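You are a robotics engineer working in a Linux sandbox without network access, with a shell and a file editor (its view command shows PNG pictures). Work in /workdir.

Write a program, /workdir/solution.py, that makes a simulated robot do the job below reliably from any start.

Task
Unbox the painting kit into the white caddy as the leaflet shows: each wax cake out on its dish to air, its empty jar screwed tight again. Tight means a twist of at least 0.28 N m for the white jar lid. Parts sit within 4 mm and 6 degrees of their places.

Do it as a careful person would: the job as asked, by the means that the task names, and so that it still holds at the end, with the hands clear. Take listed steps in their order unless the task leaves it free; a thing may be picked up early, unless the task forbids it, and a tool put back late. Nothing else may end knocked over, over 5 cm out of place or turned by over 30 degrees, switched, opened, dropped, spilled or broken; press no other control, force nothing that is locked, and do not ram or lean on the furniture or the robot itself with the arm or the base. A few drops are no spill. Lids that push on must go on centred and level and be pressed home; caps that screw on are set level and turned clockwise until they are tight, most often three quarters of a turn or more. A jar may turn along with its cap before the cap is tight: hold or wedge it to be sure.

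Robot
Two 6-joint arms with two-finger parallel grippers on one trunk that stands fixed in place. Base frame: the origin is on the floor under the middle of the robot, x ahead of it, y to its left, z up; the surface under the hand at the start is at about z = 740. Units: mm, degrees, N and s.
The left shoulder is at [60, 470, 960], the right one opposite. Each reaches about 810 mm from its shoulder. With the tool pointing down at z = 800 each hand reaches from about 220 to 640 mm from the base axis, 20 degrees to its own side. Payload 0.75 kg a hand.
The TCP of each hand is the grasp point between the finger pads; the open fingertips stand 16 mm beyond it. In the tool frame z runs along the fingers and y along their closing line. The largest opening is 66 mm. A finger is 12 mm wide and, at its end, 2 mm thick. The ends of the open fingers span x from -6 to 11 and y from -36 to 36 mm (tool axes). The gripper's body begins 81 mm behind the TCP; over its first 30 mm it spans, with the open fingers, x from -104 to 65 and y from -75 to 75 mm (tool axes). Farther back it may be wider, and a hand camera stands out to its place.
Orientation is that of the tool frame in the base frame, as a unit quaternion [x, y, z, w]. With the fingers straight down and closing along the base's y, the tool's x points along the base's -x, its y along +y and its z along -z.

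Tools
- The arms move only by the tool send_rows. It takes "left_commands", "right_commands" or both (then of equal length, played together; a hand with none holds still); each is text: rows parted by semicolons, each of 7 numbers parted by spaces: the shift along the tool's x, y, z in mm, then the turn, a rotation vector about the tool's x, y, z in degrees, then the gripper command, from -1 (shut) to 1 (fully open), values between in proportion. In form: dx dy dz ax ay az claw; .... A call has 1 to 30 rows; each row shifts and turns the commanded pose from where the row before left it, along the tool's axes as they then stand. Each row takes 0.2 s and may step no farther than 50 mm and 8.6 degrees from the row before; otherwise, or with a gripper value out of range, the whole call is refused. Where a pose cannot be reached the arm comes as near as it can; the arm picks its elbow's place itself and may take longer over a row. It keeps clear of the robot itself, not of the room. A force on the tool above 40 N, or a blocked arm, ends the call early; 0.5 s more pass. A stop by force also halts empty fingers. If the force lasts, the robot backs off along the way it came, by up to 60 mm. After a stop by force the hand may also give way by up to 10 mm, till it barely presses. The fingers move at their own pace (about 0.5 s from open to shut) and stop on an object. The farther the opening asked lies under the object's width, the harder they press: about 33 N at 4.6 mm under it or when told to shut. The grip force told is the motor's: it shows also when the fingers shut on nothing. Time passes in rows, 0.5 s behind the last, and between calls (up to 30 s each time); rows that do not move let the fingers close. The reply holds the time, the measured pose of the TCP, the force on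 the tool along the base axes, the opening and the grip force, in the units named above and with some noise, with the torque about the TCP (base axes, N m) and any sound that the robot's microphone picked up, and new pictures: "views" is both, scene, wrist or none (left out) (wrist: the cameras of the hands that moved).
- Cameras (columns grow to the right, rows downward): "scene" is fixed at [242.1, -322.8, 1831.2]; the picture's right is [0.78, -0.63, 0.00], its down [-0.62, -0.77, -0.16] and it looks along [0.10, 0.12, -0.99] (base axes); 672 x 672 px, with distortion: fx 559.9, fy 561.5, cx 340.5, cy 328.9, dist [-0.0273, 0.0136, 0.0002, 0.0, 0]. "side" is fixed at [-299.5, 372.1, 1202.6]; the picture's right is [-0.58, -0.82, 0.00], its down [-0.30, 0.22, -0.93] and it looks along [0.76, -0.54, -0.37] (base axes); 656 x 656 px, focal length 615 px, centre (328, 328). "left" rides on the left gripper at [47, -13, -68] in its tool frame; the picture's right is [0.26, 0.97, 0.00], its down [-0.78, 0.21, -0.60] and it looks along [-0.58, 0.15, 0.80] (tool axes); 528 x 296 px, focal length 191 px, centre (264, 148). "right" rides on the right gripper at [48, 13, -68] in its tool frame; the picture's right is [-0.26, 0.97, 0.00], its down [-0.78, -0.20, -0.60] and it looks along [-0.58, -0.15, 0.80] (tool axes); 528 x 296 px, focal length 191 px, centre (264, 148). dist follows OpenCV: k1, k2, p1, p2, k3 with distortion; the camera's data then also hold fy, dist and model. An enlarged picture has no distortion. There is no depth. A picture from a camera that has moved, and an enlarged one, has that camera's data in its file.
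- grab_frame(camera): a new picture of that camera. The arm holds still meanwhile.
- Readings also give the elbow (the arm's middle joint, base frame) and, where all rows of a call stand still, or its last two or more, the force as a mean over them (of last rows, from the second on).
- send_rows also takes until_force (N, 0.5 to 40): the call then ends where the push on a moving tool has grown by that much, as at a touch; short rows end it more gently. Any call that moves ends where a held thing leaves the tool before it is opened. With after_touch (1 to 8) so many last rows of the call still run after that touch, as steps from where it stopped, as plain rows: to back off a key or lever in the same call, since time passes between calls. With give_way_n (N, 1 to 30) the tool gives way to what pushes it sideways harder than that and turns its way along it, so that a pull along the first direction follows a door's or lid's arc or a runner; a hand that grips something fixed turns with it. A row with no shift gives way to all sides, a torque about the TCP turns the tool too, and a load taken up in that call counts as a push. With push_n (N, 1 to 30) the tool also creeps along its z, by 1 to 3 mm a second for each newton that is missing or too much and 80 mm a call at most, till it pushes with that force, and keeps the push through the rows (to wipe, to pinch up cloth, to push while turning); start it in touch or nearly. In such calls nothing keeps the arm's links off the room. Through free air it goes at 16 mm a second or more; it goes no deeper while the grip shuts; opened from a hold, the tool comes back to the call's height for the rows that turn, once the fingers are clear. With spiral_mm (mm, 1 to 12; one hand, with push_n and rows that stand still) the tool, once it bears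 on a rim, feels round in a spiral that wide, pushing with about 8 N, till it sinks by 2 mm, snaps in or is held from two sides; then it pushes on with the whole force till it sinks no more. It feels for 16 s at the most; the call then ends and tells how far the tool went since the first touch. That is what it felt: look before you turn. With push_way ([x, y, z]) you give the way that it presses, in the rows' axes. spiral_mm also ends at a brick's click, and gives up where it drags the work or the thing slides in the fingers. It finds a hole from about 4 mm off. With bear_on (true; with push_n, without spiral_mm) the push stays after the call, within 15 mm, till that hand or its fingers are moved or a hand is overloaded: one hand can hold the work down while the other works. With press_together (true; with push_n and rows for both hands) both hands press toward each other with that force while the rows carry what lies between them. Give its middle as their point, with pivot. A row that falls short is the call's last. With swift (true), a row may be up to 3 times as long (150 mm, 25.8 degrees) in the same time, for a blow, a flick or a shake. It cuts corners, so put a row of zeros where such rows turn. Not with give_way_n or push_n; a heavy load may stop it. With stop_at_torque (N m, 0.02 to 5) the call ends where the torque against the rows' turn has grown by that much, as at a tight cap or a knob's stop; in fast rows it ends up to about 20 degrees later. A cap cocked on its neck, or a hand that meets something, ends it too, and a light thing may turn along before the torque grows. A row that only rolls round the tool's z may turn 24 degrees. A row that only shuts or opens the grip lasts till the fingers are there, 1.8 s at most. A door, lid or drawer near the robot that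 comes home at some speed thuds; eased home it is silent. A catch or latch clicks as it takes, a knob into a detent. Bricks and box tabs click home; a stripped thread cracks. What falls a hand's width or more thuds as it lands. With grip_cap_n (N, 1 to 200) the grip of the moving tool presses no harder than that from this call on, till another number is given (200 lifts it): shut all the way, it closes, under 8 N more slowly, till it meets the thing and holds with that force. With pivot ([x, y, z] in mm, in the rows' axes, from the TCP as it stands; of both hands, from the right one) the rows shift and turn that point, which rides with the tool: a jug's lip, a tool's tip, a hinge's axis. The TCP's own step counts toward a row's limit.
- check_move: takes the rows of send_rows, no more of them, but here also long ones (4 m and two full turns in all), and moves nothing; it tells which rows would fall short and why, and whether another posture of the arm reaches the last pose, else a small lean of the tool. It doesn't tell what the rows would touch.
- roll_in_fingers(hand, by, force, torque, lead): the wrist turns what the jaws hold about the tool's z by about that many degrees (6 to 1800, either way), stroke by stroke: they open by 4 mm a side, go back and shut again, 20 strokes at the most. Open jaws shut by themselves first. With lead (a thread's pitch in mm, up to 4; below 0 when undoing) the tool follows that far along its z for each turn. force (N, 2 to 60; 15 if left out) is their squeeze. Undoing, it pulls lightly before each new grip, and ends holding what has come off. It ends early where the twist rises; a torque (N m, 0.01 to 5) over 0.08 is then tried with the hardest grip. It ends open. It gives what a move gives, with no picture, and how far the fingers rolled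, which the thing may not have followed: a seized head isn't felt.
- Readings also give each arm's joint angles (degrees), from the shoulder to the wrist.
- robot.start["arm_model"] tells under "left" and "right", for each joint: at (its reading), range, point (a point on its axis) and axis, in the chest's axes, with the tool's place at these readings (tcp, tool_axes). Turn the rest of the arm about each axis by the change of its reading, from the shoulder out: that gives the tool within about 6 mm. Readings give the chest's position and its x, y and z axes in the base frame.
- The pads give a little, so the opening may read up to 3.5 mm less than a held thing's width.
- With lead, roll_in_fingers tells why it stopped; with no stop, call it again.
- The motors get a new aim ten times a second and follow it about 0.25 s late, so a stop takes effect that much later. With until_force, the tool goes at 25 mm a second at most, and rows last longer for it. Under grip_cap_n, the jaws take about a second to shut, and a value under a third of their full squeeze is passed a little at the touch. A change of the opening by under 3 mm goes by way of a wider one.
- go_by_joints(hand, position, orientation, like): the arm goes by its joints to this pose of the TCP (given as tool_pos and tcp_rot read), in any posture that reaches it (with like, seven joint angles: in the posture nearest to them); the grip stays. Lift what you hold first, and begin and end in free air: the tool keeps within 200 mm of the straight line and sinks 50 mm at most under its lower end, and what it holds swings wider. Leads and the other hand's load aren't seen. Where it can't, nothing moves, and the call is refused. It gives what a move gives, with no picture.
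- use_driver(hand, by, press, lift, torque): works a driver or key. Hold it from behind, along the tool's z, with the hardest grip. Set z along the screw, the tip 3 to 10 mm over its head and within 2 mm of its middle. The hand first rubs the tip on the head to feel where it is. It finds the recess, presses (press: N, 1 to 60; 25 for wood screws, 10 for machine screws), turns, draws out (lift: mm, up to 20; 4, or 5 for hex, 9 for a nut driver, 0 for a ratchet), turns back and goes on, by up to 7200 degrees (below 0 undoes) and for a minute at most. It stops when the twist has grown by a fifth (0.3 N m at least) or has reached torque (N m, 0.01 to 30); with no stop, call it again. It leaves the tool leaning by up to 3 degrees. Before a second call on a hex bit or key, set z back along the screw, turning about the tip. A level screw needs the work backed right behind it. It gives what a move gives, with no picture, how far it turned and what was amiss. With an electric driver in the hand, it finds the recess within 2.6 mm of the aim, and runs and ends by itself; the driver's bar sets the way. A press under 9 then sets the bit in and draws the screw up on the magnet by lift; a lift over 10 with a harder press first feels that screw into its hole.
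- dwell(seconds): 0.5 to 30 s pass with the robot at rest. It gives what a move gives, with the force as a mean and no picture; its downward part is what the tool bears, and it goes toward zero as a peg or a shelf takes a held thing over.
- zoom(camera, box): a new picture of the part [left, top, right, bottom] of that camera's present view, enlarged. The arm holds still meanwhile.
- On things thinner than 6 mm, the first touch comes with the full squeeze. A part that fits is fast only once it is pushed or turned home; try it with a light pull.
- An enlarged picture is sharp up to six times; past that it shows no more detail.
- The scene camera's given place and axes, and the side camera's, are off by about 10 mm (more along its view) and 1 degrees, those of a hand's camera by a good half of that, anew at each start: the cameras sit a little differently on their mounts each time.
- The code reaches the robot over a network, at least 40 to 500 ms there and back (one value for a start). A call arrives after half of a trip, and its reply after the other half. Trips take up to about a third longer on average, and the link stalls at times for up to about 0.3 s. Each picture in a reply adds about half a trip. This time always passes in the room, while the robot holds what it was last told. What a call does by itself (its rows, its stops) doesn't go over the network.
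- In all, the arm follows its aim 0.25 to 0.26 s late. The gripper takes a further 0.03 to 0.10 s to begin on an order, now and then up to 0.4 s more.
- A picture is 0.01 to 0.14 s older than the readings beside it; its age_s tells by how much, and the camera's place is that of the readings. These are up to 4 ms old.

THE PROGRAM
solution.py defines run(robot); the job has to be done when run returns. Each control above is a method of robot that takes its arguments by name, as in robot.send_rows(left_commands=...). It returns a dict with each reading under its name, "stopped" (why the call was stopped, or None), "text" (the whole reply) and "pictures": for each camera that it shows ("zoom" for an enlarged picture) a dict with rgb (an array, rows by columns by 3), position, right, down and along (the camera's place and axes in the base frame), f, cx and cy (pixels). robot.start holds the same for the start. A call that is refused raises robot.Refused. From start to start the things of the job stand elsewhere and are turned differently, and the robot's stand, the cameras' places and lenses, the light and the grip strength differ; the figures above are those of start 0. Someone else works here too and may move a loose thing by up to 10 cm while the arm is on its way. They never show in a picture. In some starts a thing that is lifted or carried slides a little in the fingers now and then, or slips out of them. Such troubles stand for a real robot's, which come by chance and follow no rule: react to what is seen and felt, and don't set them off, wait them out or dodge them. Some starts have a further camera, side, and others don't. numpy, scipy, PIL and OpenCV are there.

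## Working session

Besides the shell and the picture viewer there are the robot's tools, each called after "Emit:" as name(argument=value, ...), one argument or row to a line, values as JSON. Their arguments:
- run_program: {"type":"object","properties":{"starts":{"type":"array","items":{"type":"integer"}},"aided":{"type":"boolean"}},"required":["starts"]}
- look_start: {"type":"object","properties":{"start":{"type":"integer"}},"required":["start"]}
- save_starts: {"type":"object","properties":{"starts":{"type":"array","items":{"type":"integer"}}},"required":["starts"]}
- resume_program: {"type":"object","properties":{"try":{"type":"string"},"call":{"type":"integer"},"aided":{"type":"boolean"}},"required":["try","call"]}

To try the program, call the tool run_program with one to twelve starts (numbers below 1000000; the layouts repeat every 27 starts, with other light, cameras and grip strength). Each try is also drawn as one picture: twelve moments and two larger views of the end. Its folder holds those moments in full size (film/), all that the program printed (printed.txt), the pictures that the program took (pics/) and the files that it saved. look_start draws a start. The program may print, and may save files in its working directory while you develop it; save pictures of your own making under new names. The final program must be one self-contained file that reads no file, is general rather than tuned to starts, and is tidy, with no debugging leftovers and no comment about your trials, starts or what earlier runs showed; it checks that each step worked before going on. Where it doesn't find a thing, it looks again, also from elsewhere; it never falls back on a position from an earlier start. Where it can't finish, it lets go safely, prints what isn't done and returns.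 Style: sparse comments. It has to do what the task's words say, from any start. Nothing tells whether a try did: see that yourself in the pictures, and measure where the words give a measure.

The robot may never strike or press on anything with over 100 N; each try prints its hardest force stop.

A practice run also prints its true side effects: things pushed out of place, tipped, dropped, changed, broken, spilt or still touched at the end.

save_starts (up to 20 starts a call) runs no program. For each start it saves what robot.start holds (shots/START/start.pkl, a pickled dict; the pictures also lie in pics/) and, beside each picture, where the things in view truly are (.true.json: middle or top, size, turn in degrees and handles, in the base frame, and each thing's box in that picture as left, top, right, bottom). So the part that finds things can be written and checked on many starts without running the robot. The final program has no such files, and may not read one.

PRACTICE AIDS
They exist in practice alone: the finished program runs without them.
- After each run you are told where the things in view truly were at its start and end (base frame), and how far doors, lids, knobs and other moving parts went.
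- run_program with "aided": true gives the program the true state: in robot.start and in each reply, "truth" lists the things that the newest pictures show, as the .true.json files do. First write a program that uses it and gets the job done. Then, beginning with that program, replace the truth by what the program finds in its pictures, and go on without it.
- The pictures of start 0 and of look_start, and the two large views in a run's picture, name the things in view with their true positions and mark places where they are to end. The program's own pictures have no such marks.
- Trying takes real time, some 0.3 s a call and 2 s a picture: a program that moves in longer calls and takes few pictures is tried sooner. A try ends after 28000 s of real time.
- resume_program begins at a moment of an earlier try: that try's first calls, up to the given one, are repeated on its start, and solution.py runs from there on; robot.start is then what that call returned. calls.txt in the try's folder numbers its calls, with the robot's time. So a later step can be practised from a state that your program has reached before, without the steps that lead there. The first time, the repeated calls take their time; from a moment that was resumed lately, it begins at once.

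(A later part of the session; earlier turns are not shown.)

Emit:
run_program(
  starts=[27,32,33,35],
  aided=true,
)

```text
start 27: the program ran to its end; ended at 274 s after 171 calls; force stops 0; side effects: none; picture: runs/023_start27/film.png
truly, at the start (base frame, mm): wax jar middle [391.0, 209.0, 767.0], turned -45.0 degrees; pink wax cake middle [365.0, 175.0, 758.0], turned -90.0 degrees; lilac sorting tray middle [423.0, 80.0, 761.0], turned -116.0 degrees; pink placing pen middle [427.0, -382.0, 778.0], turned 90.0 degrees; pink drill tube middle [551.0, -584.0, 767.0], turned 128.0 degrees; wax jar middle [339.0, 264.0, 754.0], turned -142.0 degrees; blue wax cake middle [365.0, 79.0, 758.0], turned -90.0 degrees; lilac sorting tray middle [521.0, 135.0, 761.0], turned -79.0 degrees; blue placing pen middle [427.0, -492.0, 778.0], turned 90.0 degrees; blue drill tube middle [478.0, -346.0, 780.0], turned 7.0 degrees; guarded tweezers middle [427.0, -437.0, 774.0], turned 90.0 degrees; white jar lid middle [391.0, 209.0, 778.0], turned -45.0 degrees; white jar lid middle [339.0, 264.0, 765.0], turned -142.0 degrees; purple kit carton middle [445.0, 127.0, 759.0], turned -90.0 degrees; unboxing project board middle [445.0, -155.0, 744.0], turned -90.0 degrees; white desk caddy middle [470.0, -155.0, 775.0], turned -90.0 degrees
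truly, at the end (base frame, mm): wax jar middle [391.0, 209.0, 767.0], turned -45.0 degrees; pink wax cake middle [365.0, 175.0, 758.0], turned -90.0 degrees; lilac sorting tray middle [423.0, 80.0, 761.0], turned -116.0 degrees; pink placing pen middle [535.0, -102.0, 817.0], turned -9.0 degrees; pink drill tube middle [536.0, -50.0, 803.0], turned -61.0 degrees; wax jar middle [339.0, 264.0, 754.0], turned -142.0 degrees; blue wax cake middle [365.0, 79.0, 758.0], turned -90.0 degrees; lilac sorting tray middle [521.0, 135.0, 761.0], turned -79.0 degrees; blue placing pen middle [535.0, -207.0, 817.0], turned 1.0 degrees; blue drill tube middle [535.0, -260.0, 803.0], turned 150.0 degrees; guarded tweezers middle [534.0, -156.0, 817.0], turned -90.0 degrees; white jar lid middle [391.0, 209.0, 778.0], turned -45.0 degrees; white jar lid middle [339.0, 264.0, 765.0], turned -142.0 degrees

start 32: the program ran to its end; ended at 309 s after 198 calls; force stops 0; side effects: none; picture: runs/023_start32/film.png
truly, at the start (base frame, mm): wax jar middle [358.0, 312.0, 767.0], turned 38.0 degrees; pink wax cake middle [365.0, 275.0, 758.0], turned -90.0 degrees; lilac sorting tray middle [424.0, 254.0, 761.0], turned 88.0 degrees; pink placing pen middle [427.0, -283.0, 778.0], turned 90.0 degrees; pink drill tube middle [567.0, -361.0, 780.0], turned 124.0 degrees; wax jar middle [315.0, 18.0, 763.0], turned 150.0 degrees; blue wax cake middle [365.0, 179.0, 758.0], turned -90.0 degrees; lilac sorting tray middle [525.0, 155.0, 761.0], turned -168.0 degrees; blue placing pen middle [427.0, -393.0, 778.0], turned 90.0 degrees; blue drill tube middle [640.0, -363.0, 752.0], turned -91.0 degrees; guarded tweezers middle [427.0, -337.0, 774.0],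 turned 90.0 degrees; white jar lid middle [358.0, 312.0, 778.0], turned 38.0 degrees; white jar lid middle [315.0, 18.0, 774.0], turned 150.0 degrees; upturned carton top middle [445.0, -337.0, 763.0], turned -90.0 degrees; purple kit carton middle [445.0, 227.0, 759.0], turned -90.0 degrees; white desk caddy middle [470.0, -55.0, 775.0], turned -90.0 degrees
truly, at the end (base frame, mm): wax jar middle [358.0, 312.0, 767.0], turned 38.0 degrees; pink wax cake middle [365.0, 275.0, 758.0], turned -90.0 degrees; lilac sorting tray middle [424.0, 254.0, 761.0], turned 88.0 degrees; pink placing pen middle [535.0, -3.0, 817.0], turned -56.0 degrees; pink drill tube middle [535.0, 51.0, 803.0], turned 56.0 degrees; wax jar middle [315.0, 18.0, 763.0], turned 150.0 degrees; blue wax cake middle [365.0, 179.0, 758.0], turned -90.0 degrees; lilac sorting tray middle [525.0, 155.0, 761.0], turned -168.0 degrees; blue placing pen middle [535.0, -107.0, 817.0], turned -9.0 degrees; blue drill tube middle [535.0, -160.0, 803.0], turned 95.0 degrees; guarded tweezers middle [536.0, -55.0, 817.0], turned -90.0 degrees; white jar lid middle [358.0, 312.0, 778.0], turned 38.0 degrees; white jar lid middle [315.0, 18.0, 774.0], turned 150.0 degrees; purple kit carton middle [445.0, 227.0, 759.0], turned -90.0 degrees

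start 33: the program ran to its end; ended at 276 s after 178 calls; force stops 0; side effects: none; picture: runs/023_start33/film.png
truly, at the start (base frame, mm): wax jar middle [359.0, 73.0, 763.0], turned -63.0 degrees; pink wax cake middle [415.0, 275.0, 758.0], turned -90.0 degrees; lilac sorting tray middle [492.0, 177.0, 761.0], turned -97.0 degrees; pink placing pen middle [477.0, -283.0, 778.0], turned 90.0 degrees; pink drill tube middle [388.0, -307.0, 780.0], turned 90.0 degrees; wax jar middle [533.0, 268.0, 767.0], turned 37.0 degrees; blue wax cake middle [415.0, 179.0, 758.0], turned -90.0 degrees; lilac sorting tray middle [585.0, 185.0, 761.0], turned -178.0 degrees; blue placing pen middle [477.0, -393.0, 778.0], turned 90.0 degrees; blue drill tube middle [686.0, -368.0, 767.0], turned 170.0 degrees; guarded tweezers middle [477.0, -337.0, 774.0], turned 90.0 degrees; white jar lid middle [359.0, 73.0, 774.0], turned -63.0 degrees; white jar lid middle [533.0, 268.0, 778.0], turned 37.0 degrees; purple kit carton middle [495.0, 227.0, 759.0], turned -90.0 degrees; unboxing project board middle [495.0, -55.0, 744.0], turned -90.0 degrees; white desk caddy middle [520.0, -55.0, 775.0], turned -90.0 degrees
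truly, at the end (base frame, mm): wax jar middle [359.0, 73.0, 763.0], turned -63.0 degrees; pink wax cake middle [415.0, 275.0, 758.0], turned -90.0 degrees; lilac sorting tray middle [492.0, 177.0, 761.0], turned -97.0 degrees; pink placing pen middle [585.0, -4.0, 817.0], turned -49.0 degrees; pink drill tube middle [584.0, 49.0, 803.0], turned -87.0 degrees; wax jar middle [533.0, 268.0, 767.0], turned 37.0 degrees; blue wax cake middle [415.0, 179.0, 758.0], turned -90.0 degrees; lilac sorting tray middle [585.0, 185.0, 761.0], turned -178.0 degrees; blue placing pen middle [585.0, -108.0, 817.0], turned -28.0 degrees; blue drill tube middle [586.0, -160.0, 803.0], turned -167.0 degrees; guarded tweezers middle [584.0, -55.0, 817.0], turned -90.0 degrees; white jar lid middle [359.0, 73.0, 774.0], turned -63.0 degrees; white jar lid middle [533.0, 268.0, 778.0], turned 37.0 degrees

start 35: the program ran to its end; ended at 349 s after 189 calls; force stops 0; side effects: none; picture: runs/023_start35/film.png
truly, at the start (base frame, mm): wax jar middle [574.0, 258.0, 754.0], turned -106.0 degrees; pink wax cake middle [315.0, 275.0, 758.0], turned -90.0 degrees; lilac sorting tray middle [377.0, 210.0, 761.0], turned 58.0 degrees; pink placing pen middle [377.0, -283.0, 778.0], turned 90.0 degrees; pink drill tube middle [569.0, -10.0, 767.0], turned -37.0 degrees; wax jar middle [351.0, 364.0, 758.0], turned 10.0 degrees; blue wax cake middle [315.0, 179.0, 758.0], turned -90.0 degrees; lilac sorting tray middle [480.0, 227.0, 761.0], turned -90.0 degrees; blue placing pen middle [377.0, -393.0, 778.0], turned 90.0 degrees; blue drill tube middle [417.0, -487.0, 767.0], turned 46.0 degrees; guarded tweezers middle [377.0, -337.0, 774.0], turned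 90.0 degrees; white jar lid middle [574.0, 258.0, 765.0], turned -106.0 degrees; white jar lid middle [351.0, 367.0, 769.0], turned 10.0 degrees; white desk caddy middle [420.0, -55.0, 775.0], turned -90.0 degrees; unboxing project board middle [395.0, -55.0, 744.0], turned -90.0 degrees; upturned carton top middle [395.0, -337.0, 763.0], turned -90.0 degrees
truly, at the end (base frame, mm): wax jar middle [574.0, 258.0, 754.0], turned -106.0 degrees; pink wax cake middle [315.0, 275.0, 758.0], turned -90.0 degrees; lilac sorting tray middle [377.0, 210.0, 761.0], turned 58.0 degrees; pink placing pen middle [485.0, -3.0, 817.0], turned -111.0 degrees; pink drill tube middle [484.0, 51.0, 803.0], turned -108.0 degrees; wax jar middle [351.0, 364.0, 758.0], turned 10.0 degrees; blue wax cake middle [315.0, 179.0, 758.0], turned -90.0 degrees; lilac sorting tray middle [480.0, 227.0, 761.0], turned -90.0 degrees; blue placing pen middle [485.0, -106.0, 817.0], turned 11.0 degrees; blue drill tube middle [486.0, -161.0, 803.0], turned -54.0 degrees; guarded tweezers middle [484.0, -55.0, 817.0], turned -91.0 degrees; white jar lid middle [574.0, 258.0, 765.0], turned -106.0 degrees; white jar lid middle [351.0, 367.0, 769.0], turned 10.0 degrees; purple kit carton middle [395.0, 227.0, 759.0], turned -90.0 degrees; upturned carton top middle [395.0, -339.0, 763.0], turned -90.0 degrees; unboxing project board middle [395.0, -55.0, 744.0], turned -90.0 degrees
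```

```bash
cd /workdir && for s in 27 32 33 35; do echo == $s; grep -h "^TRANSFER\|  ease\|=>\|^TROUBLE\|FELT\|^   !\|caddy [0-9]\|CRASH\|^END" runs/023_start$s/out.txt | sed 's/ q \[.*//; s/ real [0-9]*//' | cut -c1-330; done | head -c 14000
```

```text
== 27
TRANSFER 13 t 6.5 pink tube right 32 32 [  80.94 -428.96  766.99] -> [ 65. 105. 803.] final 0+0
  caddy 82 93 0.65
  ease True (24.7, 0.8) (-1.9 1.2 30.8 F0) (-0.2 0.6 28.1 F2) (-0.1 -0.7 24.7 F1) (-0.2 -0.6 24.1 F1) (-0.8 -0.3 21.2 F2) (-0.7 -0.5 13.4 F2) (0.5 0.2 7.2 F2) (0.5 0.7 1.4 F2) (0.9 0.1 -0.7 F4)
  => placed [1.   0.04 0.05]
TRANSFER 44 t 83.8 blue tube right 12 12 [   8.   -190.88  780.  ] -> [  65. -105.  803.] final 0+0
  caddy 233 233 0.65
  ease False (24.7, 0.8) (-3.3 -3.0 31.1 F0) (-2.0 -1.7 26.5 F2) (0.7 0.3 26.4 F2) (0.9 0.2 25.2 F2) (0.6 0.3 24.7 F1) (-0.2 0.1 24.3 F4) (-0.1 0.1 24.2 F5) (0.1 0.1 24.3 F7)
   ! 64 send_rows ['the right tool went since the first touch: [-1.8, -4.0, -25.1]', 'stopped in row 1 (right hand): it sank and bears again, or is held from two sides; the commanded pose is now the measured one']
  FELT 9.900000000000006 [-0.63  1.45  0.93  0.05  0.58 -0.58] [-2.4 -1.3 -0.5]
  ease True (24.7, 0.8) (0.6 -1.4 -0.9 F-0)
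  => placed [0.91 0.02 0.06]
TRANSFER 68 t 129.9 pink pen right -45 45 [ -43.04 -227.38  777.4 ] -> [ 65.  52. 817.] final 7+0
  caddy 102 112 0.65
  ease True (43.7, 1.5) (0.4 -0.6 46.8 F0) (-0.6 -1.8 42.5 F1) (-1.5 -2.3 38.6 F1) (1.8 0.9 33.4 F1) (1.2 0.9 29.2 F2) (-0.3 0.3 21.4 F1) (-0.2 0.6 14.5 F2) (-0.1 -0.3 8.5 F2) (-0.5 -0.4 -0.0 F0)
  => placed [1.1  0.   0.18]
TRANSFER 97 t 174.2 blue pen right -45 45 [ -43.09 -337.49  777.4 ] -> [ 65. -52. 817.] final 7+0
  caddy 263 285 0.65
  ease True (43.7, 1.5) (0.4 -0.4 49.9 F0) (0.1 -0.9 45.0 F1) (-0.3 0.1 43.1 F1) (-1.3 0.1 39.0 F2) (-1.3 0.3 33.1 F1) (1.9 -0.2 27.5 F3) (2.4 1.0 27.3 F9) (1.9 1.4 27.1 F9) (1.5 1.4 27.2 F9) (-1.5 -0.4 20.0 F1) (-1.5 -0.3 12.5 F2) (-1.6 -0.2 4.9 F2) (-0.4 0.5 0.1 F2)
  => placed [0.57 0.03 0.09]
TRANSFER 130 t 220.0 tweezers right -45 45 [ -42.85 -282.08  773.5 ] -> [ 65.   0. 817.] final 7+1
  caddy 40 41 0.65
  ease True (43.7, 0.9) (-2.8 0.4 48.4 F0) (-0.1 -0.8 45.2 F3) (-0.1 -1.0 43.9 F2) (0.1 0.3 42.9 F1) (0.1 0.5 41.7 F2) (0.4 1.2 39.7 F3) (-1.0 -0.1 31.6 F1) (-1.0 -0.5 24.8 F1) (-0.4 0.1 17.7 F2) (0.8 0.7 12.9 F2) (1.0 -0.1 5.8 F2) (-0.8 -1.4 -0.9 F0)
  => placed [0.74 0.   0.02]
END 270.6 170 []
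== 32
TRANSFER 12 t 6.0 pink tube right 46 46 [  96.93 -305.92  780.  ] -> [ 65. 105. 803.] final 0+1
  caddy 56 58 0.65
  ease True (24.7, 0.8) (-1.0 1.9 33.3 F0) (-1.5 -0.1 26.6 F1) (0.3 0.8 26.8 F2) (-0.1 -0.2 25.4 F1) (-0.4 -0.9 22.9 F1) (-0.5 -1.9 18.7 F1) (-0.5 -0.6 11.9 F2) (-0.0 -0.8 3.7 F2) (-0.0 -0.6 -0.6 F2)
  => placed [0.52 0.   0.03]
TRANSFER 45 t 85.7 blue tube right 30 28 [ 169.39 -307.59  752.5 ] -> [-137.  -120.   761.5]  1+0
  ease True (-0.3, 2.0) (0.5 0.5 6.1 F0) (1.6 0.7 3.5 F2) (1.1 0.4 2.1 F2) (0.6 -0.3 0.0 F4)
  => down [ 2.57  0.09 90.03]
TRANSFER 65 t 129.0 blue tube right 50 -40 [-134.54 -119.26  761.41] -> [  65. -105.  803.] final 0+6
  caddy 265 307 0.65
  ease False (24.7, 0.8) (-4.4 -3.0 28.0 F0) (-1.5 -1.2 27.9 F2) (-1.1 -0.3 26.4 F2) (-0.6 -0.0 25.7 F1) (-0.5 0.1 25.3 F1) (-0.7 -0.3 24.5 F4) (-0.5 -0.2 24.5 F6) (-0.3 -0.2 24.4 F6) (0.1 0.1 24.2 F8)
   ! 90 send_rows ['the right tool went since the first touch: [0.6, 0.5, -23.2]', 'stopped in row 1 (right hand): it sank and bears again, or is held from two sides; the commanded pose is now the measured one']
  FELT 8.900000000000006 [-3.48 -2.77 -0.96 -0.41  0.95  0.24] [ 2.2  1.4 -0.8]
  ease True (24.7, 0.8) (3.5 2.8 1.0 F-1) (1.8 1.0 0.3 F0)
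  => placed [0.56 0.15 0.09]
TRANSFER 95 t 177.0 pink pen right -24 68 [ -42.98 -227.88  777.4 ] -> [ 65.  52. 817.] final 3+2
  caddy 0 0 0.65
  caddy 520 619 0.28
  ease True (43.7, 1.5) (1.3 -0.3 50.8 F0) (-0.7 -0.7 45.4 F2) (-0.9 -1.2 42.8 F2) (-1.2 -1.5 39.5 F1) (-0.7 1.9 32.9 F2) (0.0 0.6 25.9 F2) (0.3 -0.3 20.4 F2) (-0.1 -0.2 12.3 F3) (-0.3 -0.2 5.6 F3) (0.0 -0.3 -0.5 F3)
  => placed [0.27 0.02 0.04]
TRANSFER 125 t 219.9 blue pen right -45 45 [ -43.04 -337.94  777.4 ] -> [ 65. -52. 817.] final 7+0
  caddy 276 299 0.65
  ease True (43.7, 1.5) (-0.6 -0.9 49.1 F0) (0.8 -0.5 46.7 F2) (0.2 0.2 45.0 F2) (-0.0 0.1 43.0 F2) (-0.1 0.1 41.1 F2) (-1.7 -0.7 31.7 F2) (-0.9 -0.1 25.6 F2) (-0.2 0.0 17.5 F0) (0.8 0.6 13.0 F2) (0.8 0.6 6.3 F2) (0.6 -0.2 -0.3 F2)
  => placed [0.5  0.01 0.07]
TRANSFER 155 t 260.0 tweezers right -45 45 [ -42.75 -282.43  773.5 ] -> [ 65.   0. 817.] final 8+0
  caddy 54 57 0.65
  ease True (43.7, 0.9) (-1.5 2.1 49.2 F0) (-0.0 2.5 49.1 F2) (0.4 -0.5 45.9 F-0) (-0.0 -1.1 42.2 F0) (0.2 -0.2 41.1 F1) (0.4 1.5 35.8 F0) (1.1 2.3 30.1 F1) (0.9 1.2 24.4 F2) (0.3 -0.0 16.7 F1) (-1.3 -1.5 10.1 F3) (-0.6 -0.8 1.6 F1) (0.0 0.7 0.3 F2)
  => placed [0.31 0.02 0.16]
END 307.6 196 []
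== 33
TRANSFER 12 t 6.1 pink tube right 52 52 [-132.   -251.74  780.  ] -> [ 65. 105. 803.] final 0+3
  caddy 46 54 0.65
  ease True (24.7, 0.8) (-2.4 -1.4 26.7 F0) (-0.3 0.0 26.0 F2) (0.3 0.7 26.4 F2) (0.0 0.2 23.8 F3) (0.6 0.2 21.9 F2) (0.8 -0.5 15.6 F2) (0.6 -0.1 11.6 F2) (-0.4 -0.1 3.7 F2) (0.0 0.4 2.7 F1) (-0.3 -0.2 -0.8 F4)
  => placed [0.94 0.09 0.04]
TRANSFER 45 t 83.0 blue tube right 24 24 [ 165.93 -312.93  766.99] -> [  65. -105.  803.] final 0+0
  caddy 301 326 0.65
  ease False (24.7, 0.8) (-6.6 -3.6 27.8 F0) (-1.2 -0.4 29.8 F1) (-1.8 -0.6 26.2 F1) (0.3 1.2 26.1 F2) (1.6 0.8 26.2 F0) (1.0 -0.3 25.8 F1) (0.8 -0.6 24.8 F1) (0.1 0.1 24.3 F1) (0.4 0.3 24.2 F4) (0.5 0.3 24.1 F5) (0.7 0.5 24.1 F6) (0.7 0.5 24.1 F6) (0.8 0.7 24.2 F8)
   ! 74 send_rows ['the right tool went since the first touch: [-3.1, -3.7, -25.3]', 'stopped in row 1 (right hand): it sank and bears again, or is held from two sides; the commanded pose is now the measured one']
  FELT 19.900000000000006 [ 0.36  0.49  1.02 -0.58 -0.06 -0.72] [ 2.1  1.2 -0.9]
  ease True (24.7, 0.8) (-0.4 -0.5 -1.0 F-1)
  => placed [0.61 0.   0.03]
TRANSFER 78 t 146.3 pink pen right -31 60 [ -43.19 -227.54  777.4 ] -> [ 65.  52. 817.] final 5+2
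  caddy 3 4 0.65
  caddy 469 632 0.28
  ease True (43.7, 1.5) (-0.1 -0.8 48.5 F0) (-0.8 -1.3 46.4 F2) (-0.3 -0.4 45.1 F1) (-0.6 -0.0 44.3 F2) (-0.9 0.2 42.5 F2) (-0.4 0.1 40.6 F1) (-1.0 -0.7 30.9 F2) (0.9 0.4 24.9 F2) (1.2 0.0 17.5 F2) (1.3 0.7 14.4 F2) (0.2 0.1 7.9 F2) (0.5 0.1 2.3 F3) (-0.3 -0.8 -0.4 F5)
  => placed [0.5  0.01 0.05]
TRANSFER 110 t 192.2 blue pen right -45 45 [ -43.22 -337.61  777.39] -> [ 65. -52. 817.] final 7+0
  caddy 236 262 0.65
  ease True (43.7, 1.5) (-0.9 0.4 48.6 F0) (-0.7 0.3 48.3 F3) (-0.6 0.1 46.8 F2) (-1.6 -0.1 42.6 F2) (-1.0 1.4 41.1 F0) (1.8 0.2 36.9 F2) (1.4 -0.1 28.8 F2) (-0.4 -0.2 21.3 F3) (-0.8 0.3 15.9 F2) (-0.4 -0.1 8.1 F2) (-0.5 -0.3 -0.1 F2)
  => placed [0.38 0.01 0.06]
TRANSFER 140 t 230.5 tweezers right -45 45 [ -42.99 -282.15  773.5 ] -> [ 65.   0. 817.] final 8+1
  caddy 55 56 0.65
  ease True (43.7, 0.9) (-0.9 0.7 50.6 F0) (-0.7 0.6 47.6 F3) (-1.2 -0.9 43.1 F1) (-0.6 -2.9 37.3 F1) (1.2 2.0 36.5 F1) (1.6 0.1 30.2 F2) (0.6 -0.8 24.3 F2) (-0.3 -1.3 14.2 F3) (0.2 1.0 9.0 F2) (-0.1 0.2 2.3 F2) (-0.3 -0.1 -0.7 F2)
  => placed [0.66 0.01 0.11]
END 275.0 177 []
== 35
TRANSFER 12 t 6.5 pink tube left 44 40 [148.38  43.02 772.39] -> [ 65. 105. 803.] final 1+0
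TROUBLE 23 Replan the pink tube is not where it was thought to be
TRANSFER 23 t 60.5 pink tube left 40 40 [148.94  45.03 767.  ] -> [ 65. 105. 803.] final 2+0
  caddy 314 340 0.65
  ease True (24.7, 0.8) (0.4 -0.5 31.2 F0) (0.1 -0.9 28.9 F2) (-0.4 -0.4 26.9 F1) (-1.0 0.1 24.1 F0) (-1.1 0.4 22.0 F2) (0.6 -0.1 15.5 F1) (0.6 0.2 8.6 F2) (-0.9 0.6 -0.3 F1)
  => placed [0.6  0.05 0.03]
TRANSFER 52 t 120.5 blue tube right 12 12 [  -2.98 -431.8   766.99] -> [  65. -105.  803.] final 0+0
  caddy 287 306 0.65
  ease False (24.7, 0.8) (-4.7 -2.3 28.9 F0) (-4.2 -2.5 25.4 F2) (0.7 1.8 25.7 F1) (0.1 0.4 24.9 F1) (-0.2 0.0 23.8 F1) (-0.3 -0.3 22.7 F4) (0.2 0.2 22.7 F5) (0.2 0.4 22.9 F6) (0.7 0.8 22.8 F7) (1.3 1.3 22.8 F8)
   ! 84 send_rows ['the right tool went since the first touch: [-2.4, -4.2, -24.9]', 'stopped in row 1 (right hand): it sank and bears again, or is held from two sides; the commanded pose is now the measured one']
  FELT 9.900000000000006 [-0.96  0.61  1.72 -0.11  0.61 -0.36] [-2.6 -1.7 -1.1]
  ease True (24.7, 0.8) (1.0 -0.6 -1.7 F-1)
  => placed [0.58 0.09 0.01]
TRANSFER 88 t 195.4 pink pen right -31 60 [ -43.37 -227.66  777.4 ] -> [ 65.  52. 817.] final 5+1
  caddy 79 85 0.65
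  ease True (43.7, 1.5) (0.1 0.9 49.4 F0) (-0.2 -0.2 47.2 F1) (-0.3 -0.1 45.2 F2) (-0.0 -0.1 43.6 F1) (0.5 -1.0 40.9 F2) (0.8 -1.4 33.2 F2) (0.3 -0.8 26.7 F0) (-0.5 0.1 20.9 F1) (-0.0 -0.2 13.5 F1) (-0.2 -0.2 7.7 F3) (-0.2 -0.5 -0.3 F3)
  => placed [0.39 0.03 0.05]
TRANSFER 115 t 243.5 blue pen right -38 52 [ -43.39 -337.77  777.4 ] -> [ 65. -52. 817.] final 6+1
  caddy 299 325 0.65
  ease True (43.7, 1.5) (-0.4 -1.3 46.0 F0) (0.3 -1.2 45.1 F2) (0.9 -0.3 44.0 F1) (1.3 0.8 43.4 F1) (-0.2 1.2 42.5 F1) (0.6 0.6 39.8 F-0) (0.2 -1.1 33.4 F2) (-0.3 -0.5 25.8 F2) (0.3 0.0 19.1 F2) (0.3 0.1 11.1 F1) (0.5 0.4 4.2 F1) (-0.0 0.9 -0.6 F4)
  => placed [1.27 0.01 0.17]
TRANSFER 146 t 290.0 tweezers right -38 52 [ -43.18 -282.23  773.5 ] -> [ 65.   0. 817.] final 6+1
  caddy 59 67 0.65
  ease True (43.7, 0.9) (-1.7 1.3 49.8 F0) (-1.3 0.9 47.9 F1) (-0.0 -0.0 46.5 F1) (0.4 -0.7 42.7 F2) (-0.3 -2.1 38.5 F2) (0.3 1.0 33.3 F2) (0.1 0.2 27.5 F1) (0.3 -1.5 18.6 F2) (-0.0 -0.9 11.6 F2) (-0.3 -0.6 3.4 F2) (-0.0 -0.5 -0.1 F2)
  => placed [0.55 0.03 0.15]
END 345.8 188 []
```

```bash
cd /workdir && awk '/inside blue/{f=1} f{print} /^SURVEY/{if(f)n++} n==2{exit}' runs/022_start29/out.txt | grep -v "^     " | cut -c1-260 | head -70; cat tmp/t13.py; cat exp/e12.py
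```

```text
  inside blue wax cake [0.0, 1.0] [56.5  69.05 83.47] q [ 39.   8. 101.  51.  50. -77.] [ 47.  44.  98. -38. -88.  31.]
  roll 147 [131.    7.5] {} True q5 161.9 tw -0.03 w 55.6 rel [ -1.98  -2.27 -28.6 ] F [-2.4 -2.3  2. ]
  settle [-1.22  4.56  5.52] -> [-0.93  0.46  1.29 -0.19 -0.17  0.19] 0.8 in 1 F [-0.4  0.3 -3.4]
  settle [ 0.19 -0.01 -0.46] -> [ 0.19 -0.01 -0.46 -0.06 -0.05  0.09] 0.4 in 0 F [-1.3 -1.5 -2.2]
  grip 150 (0, 200) 36.5 30.5 F [-1.3 -2.3  0.4]
  roll 151 [-20.   2.] {} True q5 145.1 tw -0.38 w 36.5 rel [ 0.84 -0.03  0.07] F [ 0.  -1.3  0.7]
  roll 153 [-307.1    7.     3. ] {} True q5 -163.4 tw -0.09 w 36.5 rel [ 0.68  0.08 -2.46] F [-3.1 -3.6  3.6]
  gap 153 2.5 [-3.1 -3.6  3.6] [ 2.2 -1.8 -1.2]
  gap 154 2.6 [ 3.8 11.4  0. ] [-1.  -6.2 -2. ]
  grip 156 (48,) 47.8 0.1 F [ 0.5  1.2 -0.2]
  roll 158 [326.2   7.5] {} True q5 161.9 tw 0.01 w 47.8 rel [ 1.98  1.17 -4.  ] F [-2.4 -4.   1.3]
  settle [1.45 4.19 0.55] -> [ 0.55  0.2  -0.25 -0.02  0.4  -0.04] 0.6 in 2 F [-3.2 -3.4  1. ]
  grip 161 (0, 200) 36.9 31.3 F [-2.2 -4.9 -0.4]
  roll 162 [-20.   2.] {} True q5 141.0 tw -0.05 w 36.9 rel [ 1.03 -0.18 -0.37] F [ 0.7  1.5 -0.3]
  roll 164 [-303.    7.    3.] {} True q5 -163.6 tw -0.03 w 36.9 rel [ 0.8   0.54 -4.27] F [-3.7 -3.5  1.8]
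  gap 164 4.3 [-3.7 -3.5  1.8] [ 1.1 -0.7 -0.6]
  gap 165 18.0 [ 3.2  3.5 -2.7] [ 0.2 -0.8 -0.6]
SURVEY 182 t 355.0 C [420. -55.   0.] []
  settle [-2.05 -1.57  1.63] -> [ 1.55  1.03 -0.09 -0.26 -0.12  0.18] 2.4 in 6 F [-0.1 -0.2 -0.7]
  settle [-2.62  0.82 -0.66] -> [ 0.07 -0.41 -1.47 -0.21  0.12 -0.16] 2.2 in 6 F [ 1.2  3.  -1.8]
  roll 203 [325.7   5.    3.    4. ] {'stop_at_torque': 0.25} True q5 162.3 tw 0.07 w 36.8 rel [-0.95 -4.87 -6.74] F [-2.8 -4.6 -0.8]
  gap 203 6.7 [-2.8 -4.6 -0.8] [1.7 1.6 2. ]
  gap 204 17.1 [ 2.8  4.5 -2.5] [ 1.  -0.5 -0.1]
  roll 206 [-323.4    7.5] {} True q5 -162.6 tw 0.0 w 36.8 rel [ -9.92  -6.75 -18.22] F [-1.2 -1.4  1.4]
TROUBLE 206 Trouble the lid's thread did not catch
  settle [-0.96  0.72 -3.76] -> [ 0.    0.34  1.38 -0.14 -0.26  0.22] 0.9 in 4 F [ 1.7 -1.9 -1.5]
  settle [-1.29  0.24  2.66] -> [0.42 0.04 0.14 0.11 0.14 0.09] 0.6 in 3 F [ 3.5  3.1 -4. ]
  roll 218 [325.7   5.    3.    4. ] {'stop_at_torque': 0.25} True q5 162.3 tw 0.01 w 36.8 rel [-1.27 -5.45 -6.03] F [-3.8 -4.6  1.3]
  gap 218 6.0 [-3.8 -4.6  1.3] [ 1.  -0.4  0.6]
  gap 219 19.4 [ 2.9  4.3 -4.2] [ 1.7 -0.7 -0.4]
  roll 221 [-323.4    7.5] {} True q5 -162.3 tw 0.01 w 36.8 rel [ -7.97  -5.95 -23.16] F [-3.2 -3.4  1.4]
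TROUBLE 221 Trouble the lid's thread did not catch
  settle [-1.26 -1.93 -4.21] -> [ 0.26  0.46  0.21  0.2   0.13 -0.15] 0.7 in 2 F [-1.4  0.5 -0.2]
  settle [0.59 2.7  1.44] -> [ 0.39 -0.18 -0.47 -0.08  0.23 -0.02] 0.7 in 4 F [ 1.   0.4 -2.7]
  roll 232 [325.5   5.    3.    4. ] {'stop_at_torque': 0.25} True q5 162.6 tw 0.03 w 36.8 rel [ 0.11  2.72 -6.44] F [-5.  -5.9  0.9]
  gap 232 6.4 [-5.  -5.9  0.9] [0.  2.  1.4]
  gap 233 20.9 [ 3.8  4.3 -4.7] [ 0.4 -0.2  0.1]
  roll 235 [-323.9    7.5] {} True q5 -162.2 tw 0.04 w 36.8 rel [ -9.7    4.57 -23.85] F [-2.  -0.9  1.9]
TROUBLE 235 Trouble the lid's thread did not catch
  settle [-1.53 -1.31  1.73] -> [ 0.29 -0.38  1.   -0.03 -0.23  0.03] 0.7 in 1 F [-2.1  1.6 -1.1]
  settle [0.96 2.94 1.7 ] -> [-0.55  0.26 -0.    0.19  0.15  0.  ] 0.8 in 5 F [ 0.8  1.7 -0.8]
  roll 246 [325.6   5.    3.    4. ] {'stop_at_torque': 0.25} True q5 161.8 tw 0.07 w 36.8 rel [ 0.86 -0.13  0.15] F [-1.5 -2.1  2.4]
  gap 246 -0.2 [-1.5 -2.1  2.4] [ 0.   2.1 -0.9]
  gap 247 0.0 [ 4.  10.3  0.3] [-1.8 -6.2 -2.6]
  grip 249 (48,) 47.8 0.1 F [ 0.9  0.9 -0.3]
  roll 251 [-323.5    7.5] {} True q5 -162.7 tw -0.03 w 47.8 rel [-1.63  0.85 -4.4 ] F [-1.8 -2.2  2.3]
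  settle [-2.06  3.97  1.82] -> [-2.28  1.29 -0.25 -0.17  0.16  0.42] 2.5 in 4 F [ 0.3  1.4 -2.6]
  grip 256 (0, 200) 36.5 31.1 F [0.9 2.1 0.2]
  strain False w 36.5 [(-163.2, 0.06, -0.0), (-161.6, 0.06, -0.0), (-159.7, 0.02, 0.03), (-157.8, 0.08, 0.05), (-155.7, 0.04, -0.01), (-153.5, 0.07, 0.01), (-151.8, 0.06, -0.02), (-149.6, 0.06, -0.01), (-147.7, 0.03, 0.03)]
  grip 265 (0, 12) 36.8 13.6 F [2.9 4.8 1. ]
   ! 268 send_rows ['stopped in row 16 (right hand): the torque grew by the amount asked; the commanded pose is now the measured one']
  roll 268 [309.6   4.    3. ] {'stop_at_torque': 0.15} False q5 150.2 tw -0.08 w 36.8 rel [ 0.92 -0.02  0.89] F [-0.3  1.4 -1.4]
  grip 269 (48,) 47.8 0.1 F [ 1.5  1.6 -1.3]
  grip 270 (48,) 47.8 0.0 F [ 0.5  1.7 -0.2]
  roll 272 [-311.7    7.5] {} True q5 -162.1 tw -0.1 w 47.7 rel [ 1.97 -2.38  4.88] F [-3.4 -4.1 -2.2]
  settle [ 2.82 -5.34 -0.28] -> [ 0.48 -0.77 -3.97 -0.32  0.48 -0.05] 3.4 in 4 F [ 0.   1.2 -0.7]
  grip 277 (0, 200) 37.4 31.0 F [-2.5 -1.7  1.4]
  strain True w 37.2 [(-161.4, 0.04, -0.0), (-160.9, 0.15, 0.12), (-159.5, 0.32, 0.3), (-158.9, 0.36, 0.31), (-158.4, 0.35, 0.27), (-157.6, 0.37, 0.28), (-157.1, 0.36, 0.27), (-156.7, 0.41, 0.3), (-156.6, 0.4, 0.29), (-155.7, 0.41, 0.32), (-154.9, 0.39, 0.33),
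  grip 289 (56,) 56.2 0.0 F [-0.8 -0.3 -0.1]
  look 295 left  [ 0.17 -0.15  0.08 -0.01 -0.04 -0.06] F [ 0.4 -0.2  1.5]
  hold q 0.67 shown 0.76 d [ 4.12 -0.01 -0.54  0.03  7.72 -0.  ] w 42.2 [-104.85  234.75  794.27] tilt 6.8 err [ 2.17 -0.07  0.78] true tilt 9 yaw -129.0
  look 297 left  [-0.06 -0.11  0.27 -0.02 -0.01 -0.08] F [ 2.9 -3.2  0.6]
  hold q 0.59 shown 0.76 d [ 0.09 -0.   -0.02  0.03 -0.03  0.  ] w 42.2 [-102.1   229.88  777.96] tilt 1.0 err [ 1.89 -0.14  0.46] true tilt 7 yaw -129.0
  ease False (-0.3, 2.0) (-3.3 -3.9 9.1 F0) (-2.7 -3.4 7.7 F2) (-1.8 -0.1 5.8 F1) (0.3 -0.9 4.0 F2) (-0.2 -1.6 2.7 F2) (-0.2 -1.6 2.3 F5) (-0.1 -1.6 2.2 F5) (-0.1 -1.1 2.1 F10) (-0.1 -0.9 2.1 F12) (0.0 -0.7 2.1 F9) (0.1 -0.6 2.1 F9) (0.4 -0.5 2.1 F12)
  grip 309 (55.2,) 55.2 0.0 F [-0.2 -0.7  0.8]
  look 311 left  [ 0.03  0.02  0.12 -0.01  0.02  0.1 ] F [-0.1  0.6 -3.9]
  seek jar q 0.87 shown 1.00 tint 1.00 [-100.1   232.94  768.31] tilt 0.1 err [ 0.9  -0.06 -0.19] true tilt 0 yaw -130.0 
  => down [206.25   3.81   0.13]
SURVEY 319 t 620.4 C [420. -55.   0.] []
exec(open('/workdir/tmp/lib.py').read())
L=pickle.load(open(sys.argv[1]+'/log.pkl','rb'))
hold=[Pose(*e['hold']) for e in L[:int(sys.argv[2])] if e.get('hold') and e.get('arm')=='left'][-1]
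for k in map(int,sys.argv[3:]):
    e=L[k-1]; H=Pose(*e['pose']['left']); T=Pose(*e['pose']['right']); rel=(H*hold).inv()*T; g=(H*hold).R
    tr=[t for t in e['r'].get('truth') or []]
    print(k,e['c'],'rel',rel(AXIS_POINT),'axis',rel.R[:2,2]*57,'Fr',g.T@e['r'].get('right_ft_force',[0,0,0]),'q5',e['q']['right'][5].round(),'holder',H.p.round(1))
@guarded
def run(robot):
    job=Job(robot); job.begin()
    cake=job.stock.things[1]
    if cake.pose is None:
        jar=min(job.stock.things[2:4],key=lambda j:norm(j.pose.p-vec(-100,234,768)))
        job.attempt(job.set_aside,jar); job.put_away(cake)
    else:
        for th in job.stock.things[2:4]: job.put_away(th)
    job.survey()
```

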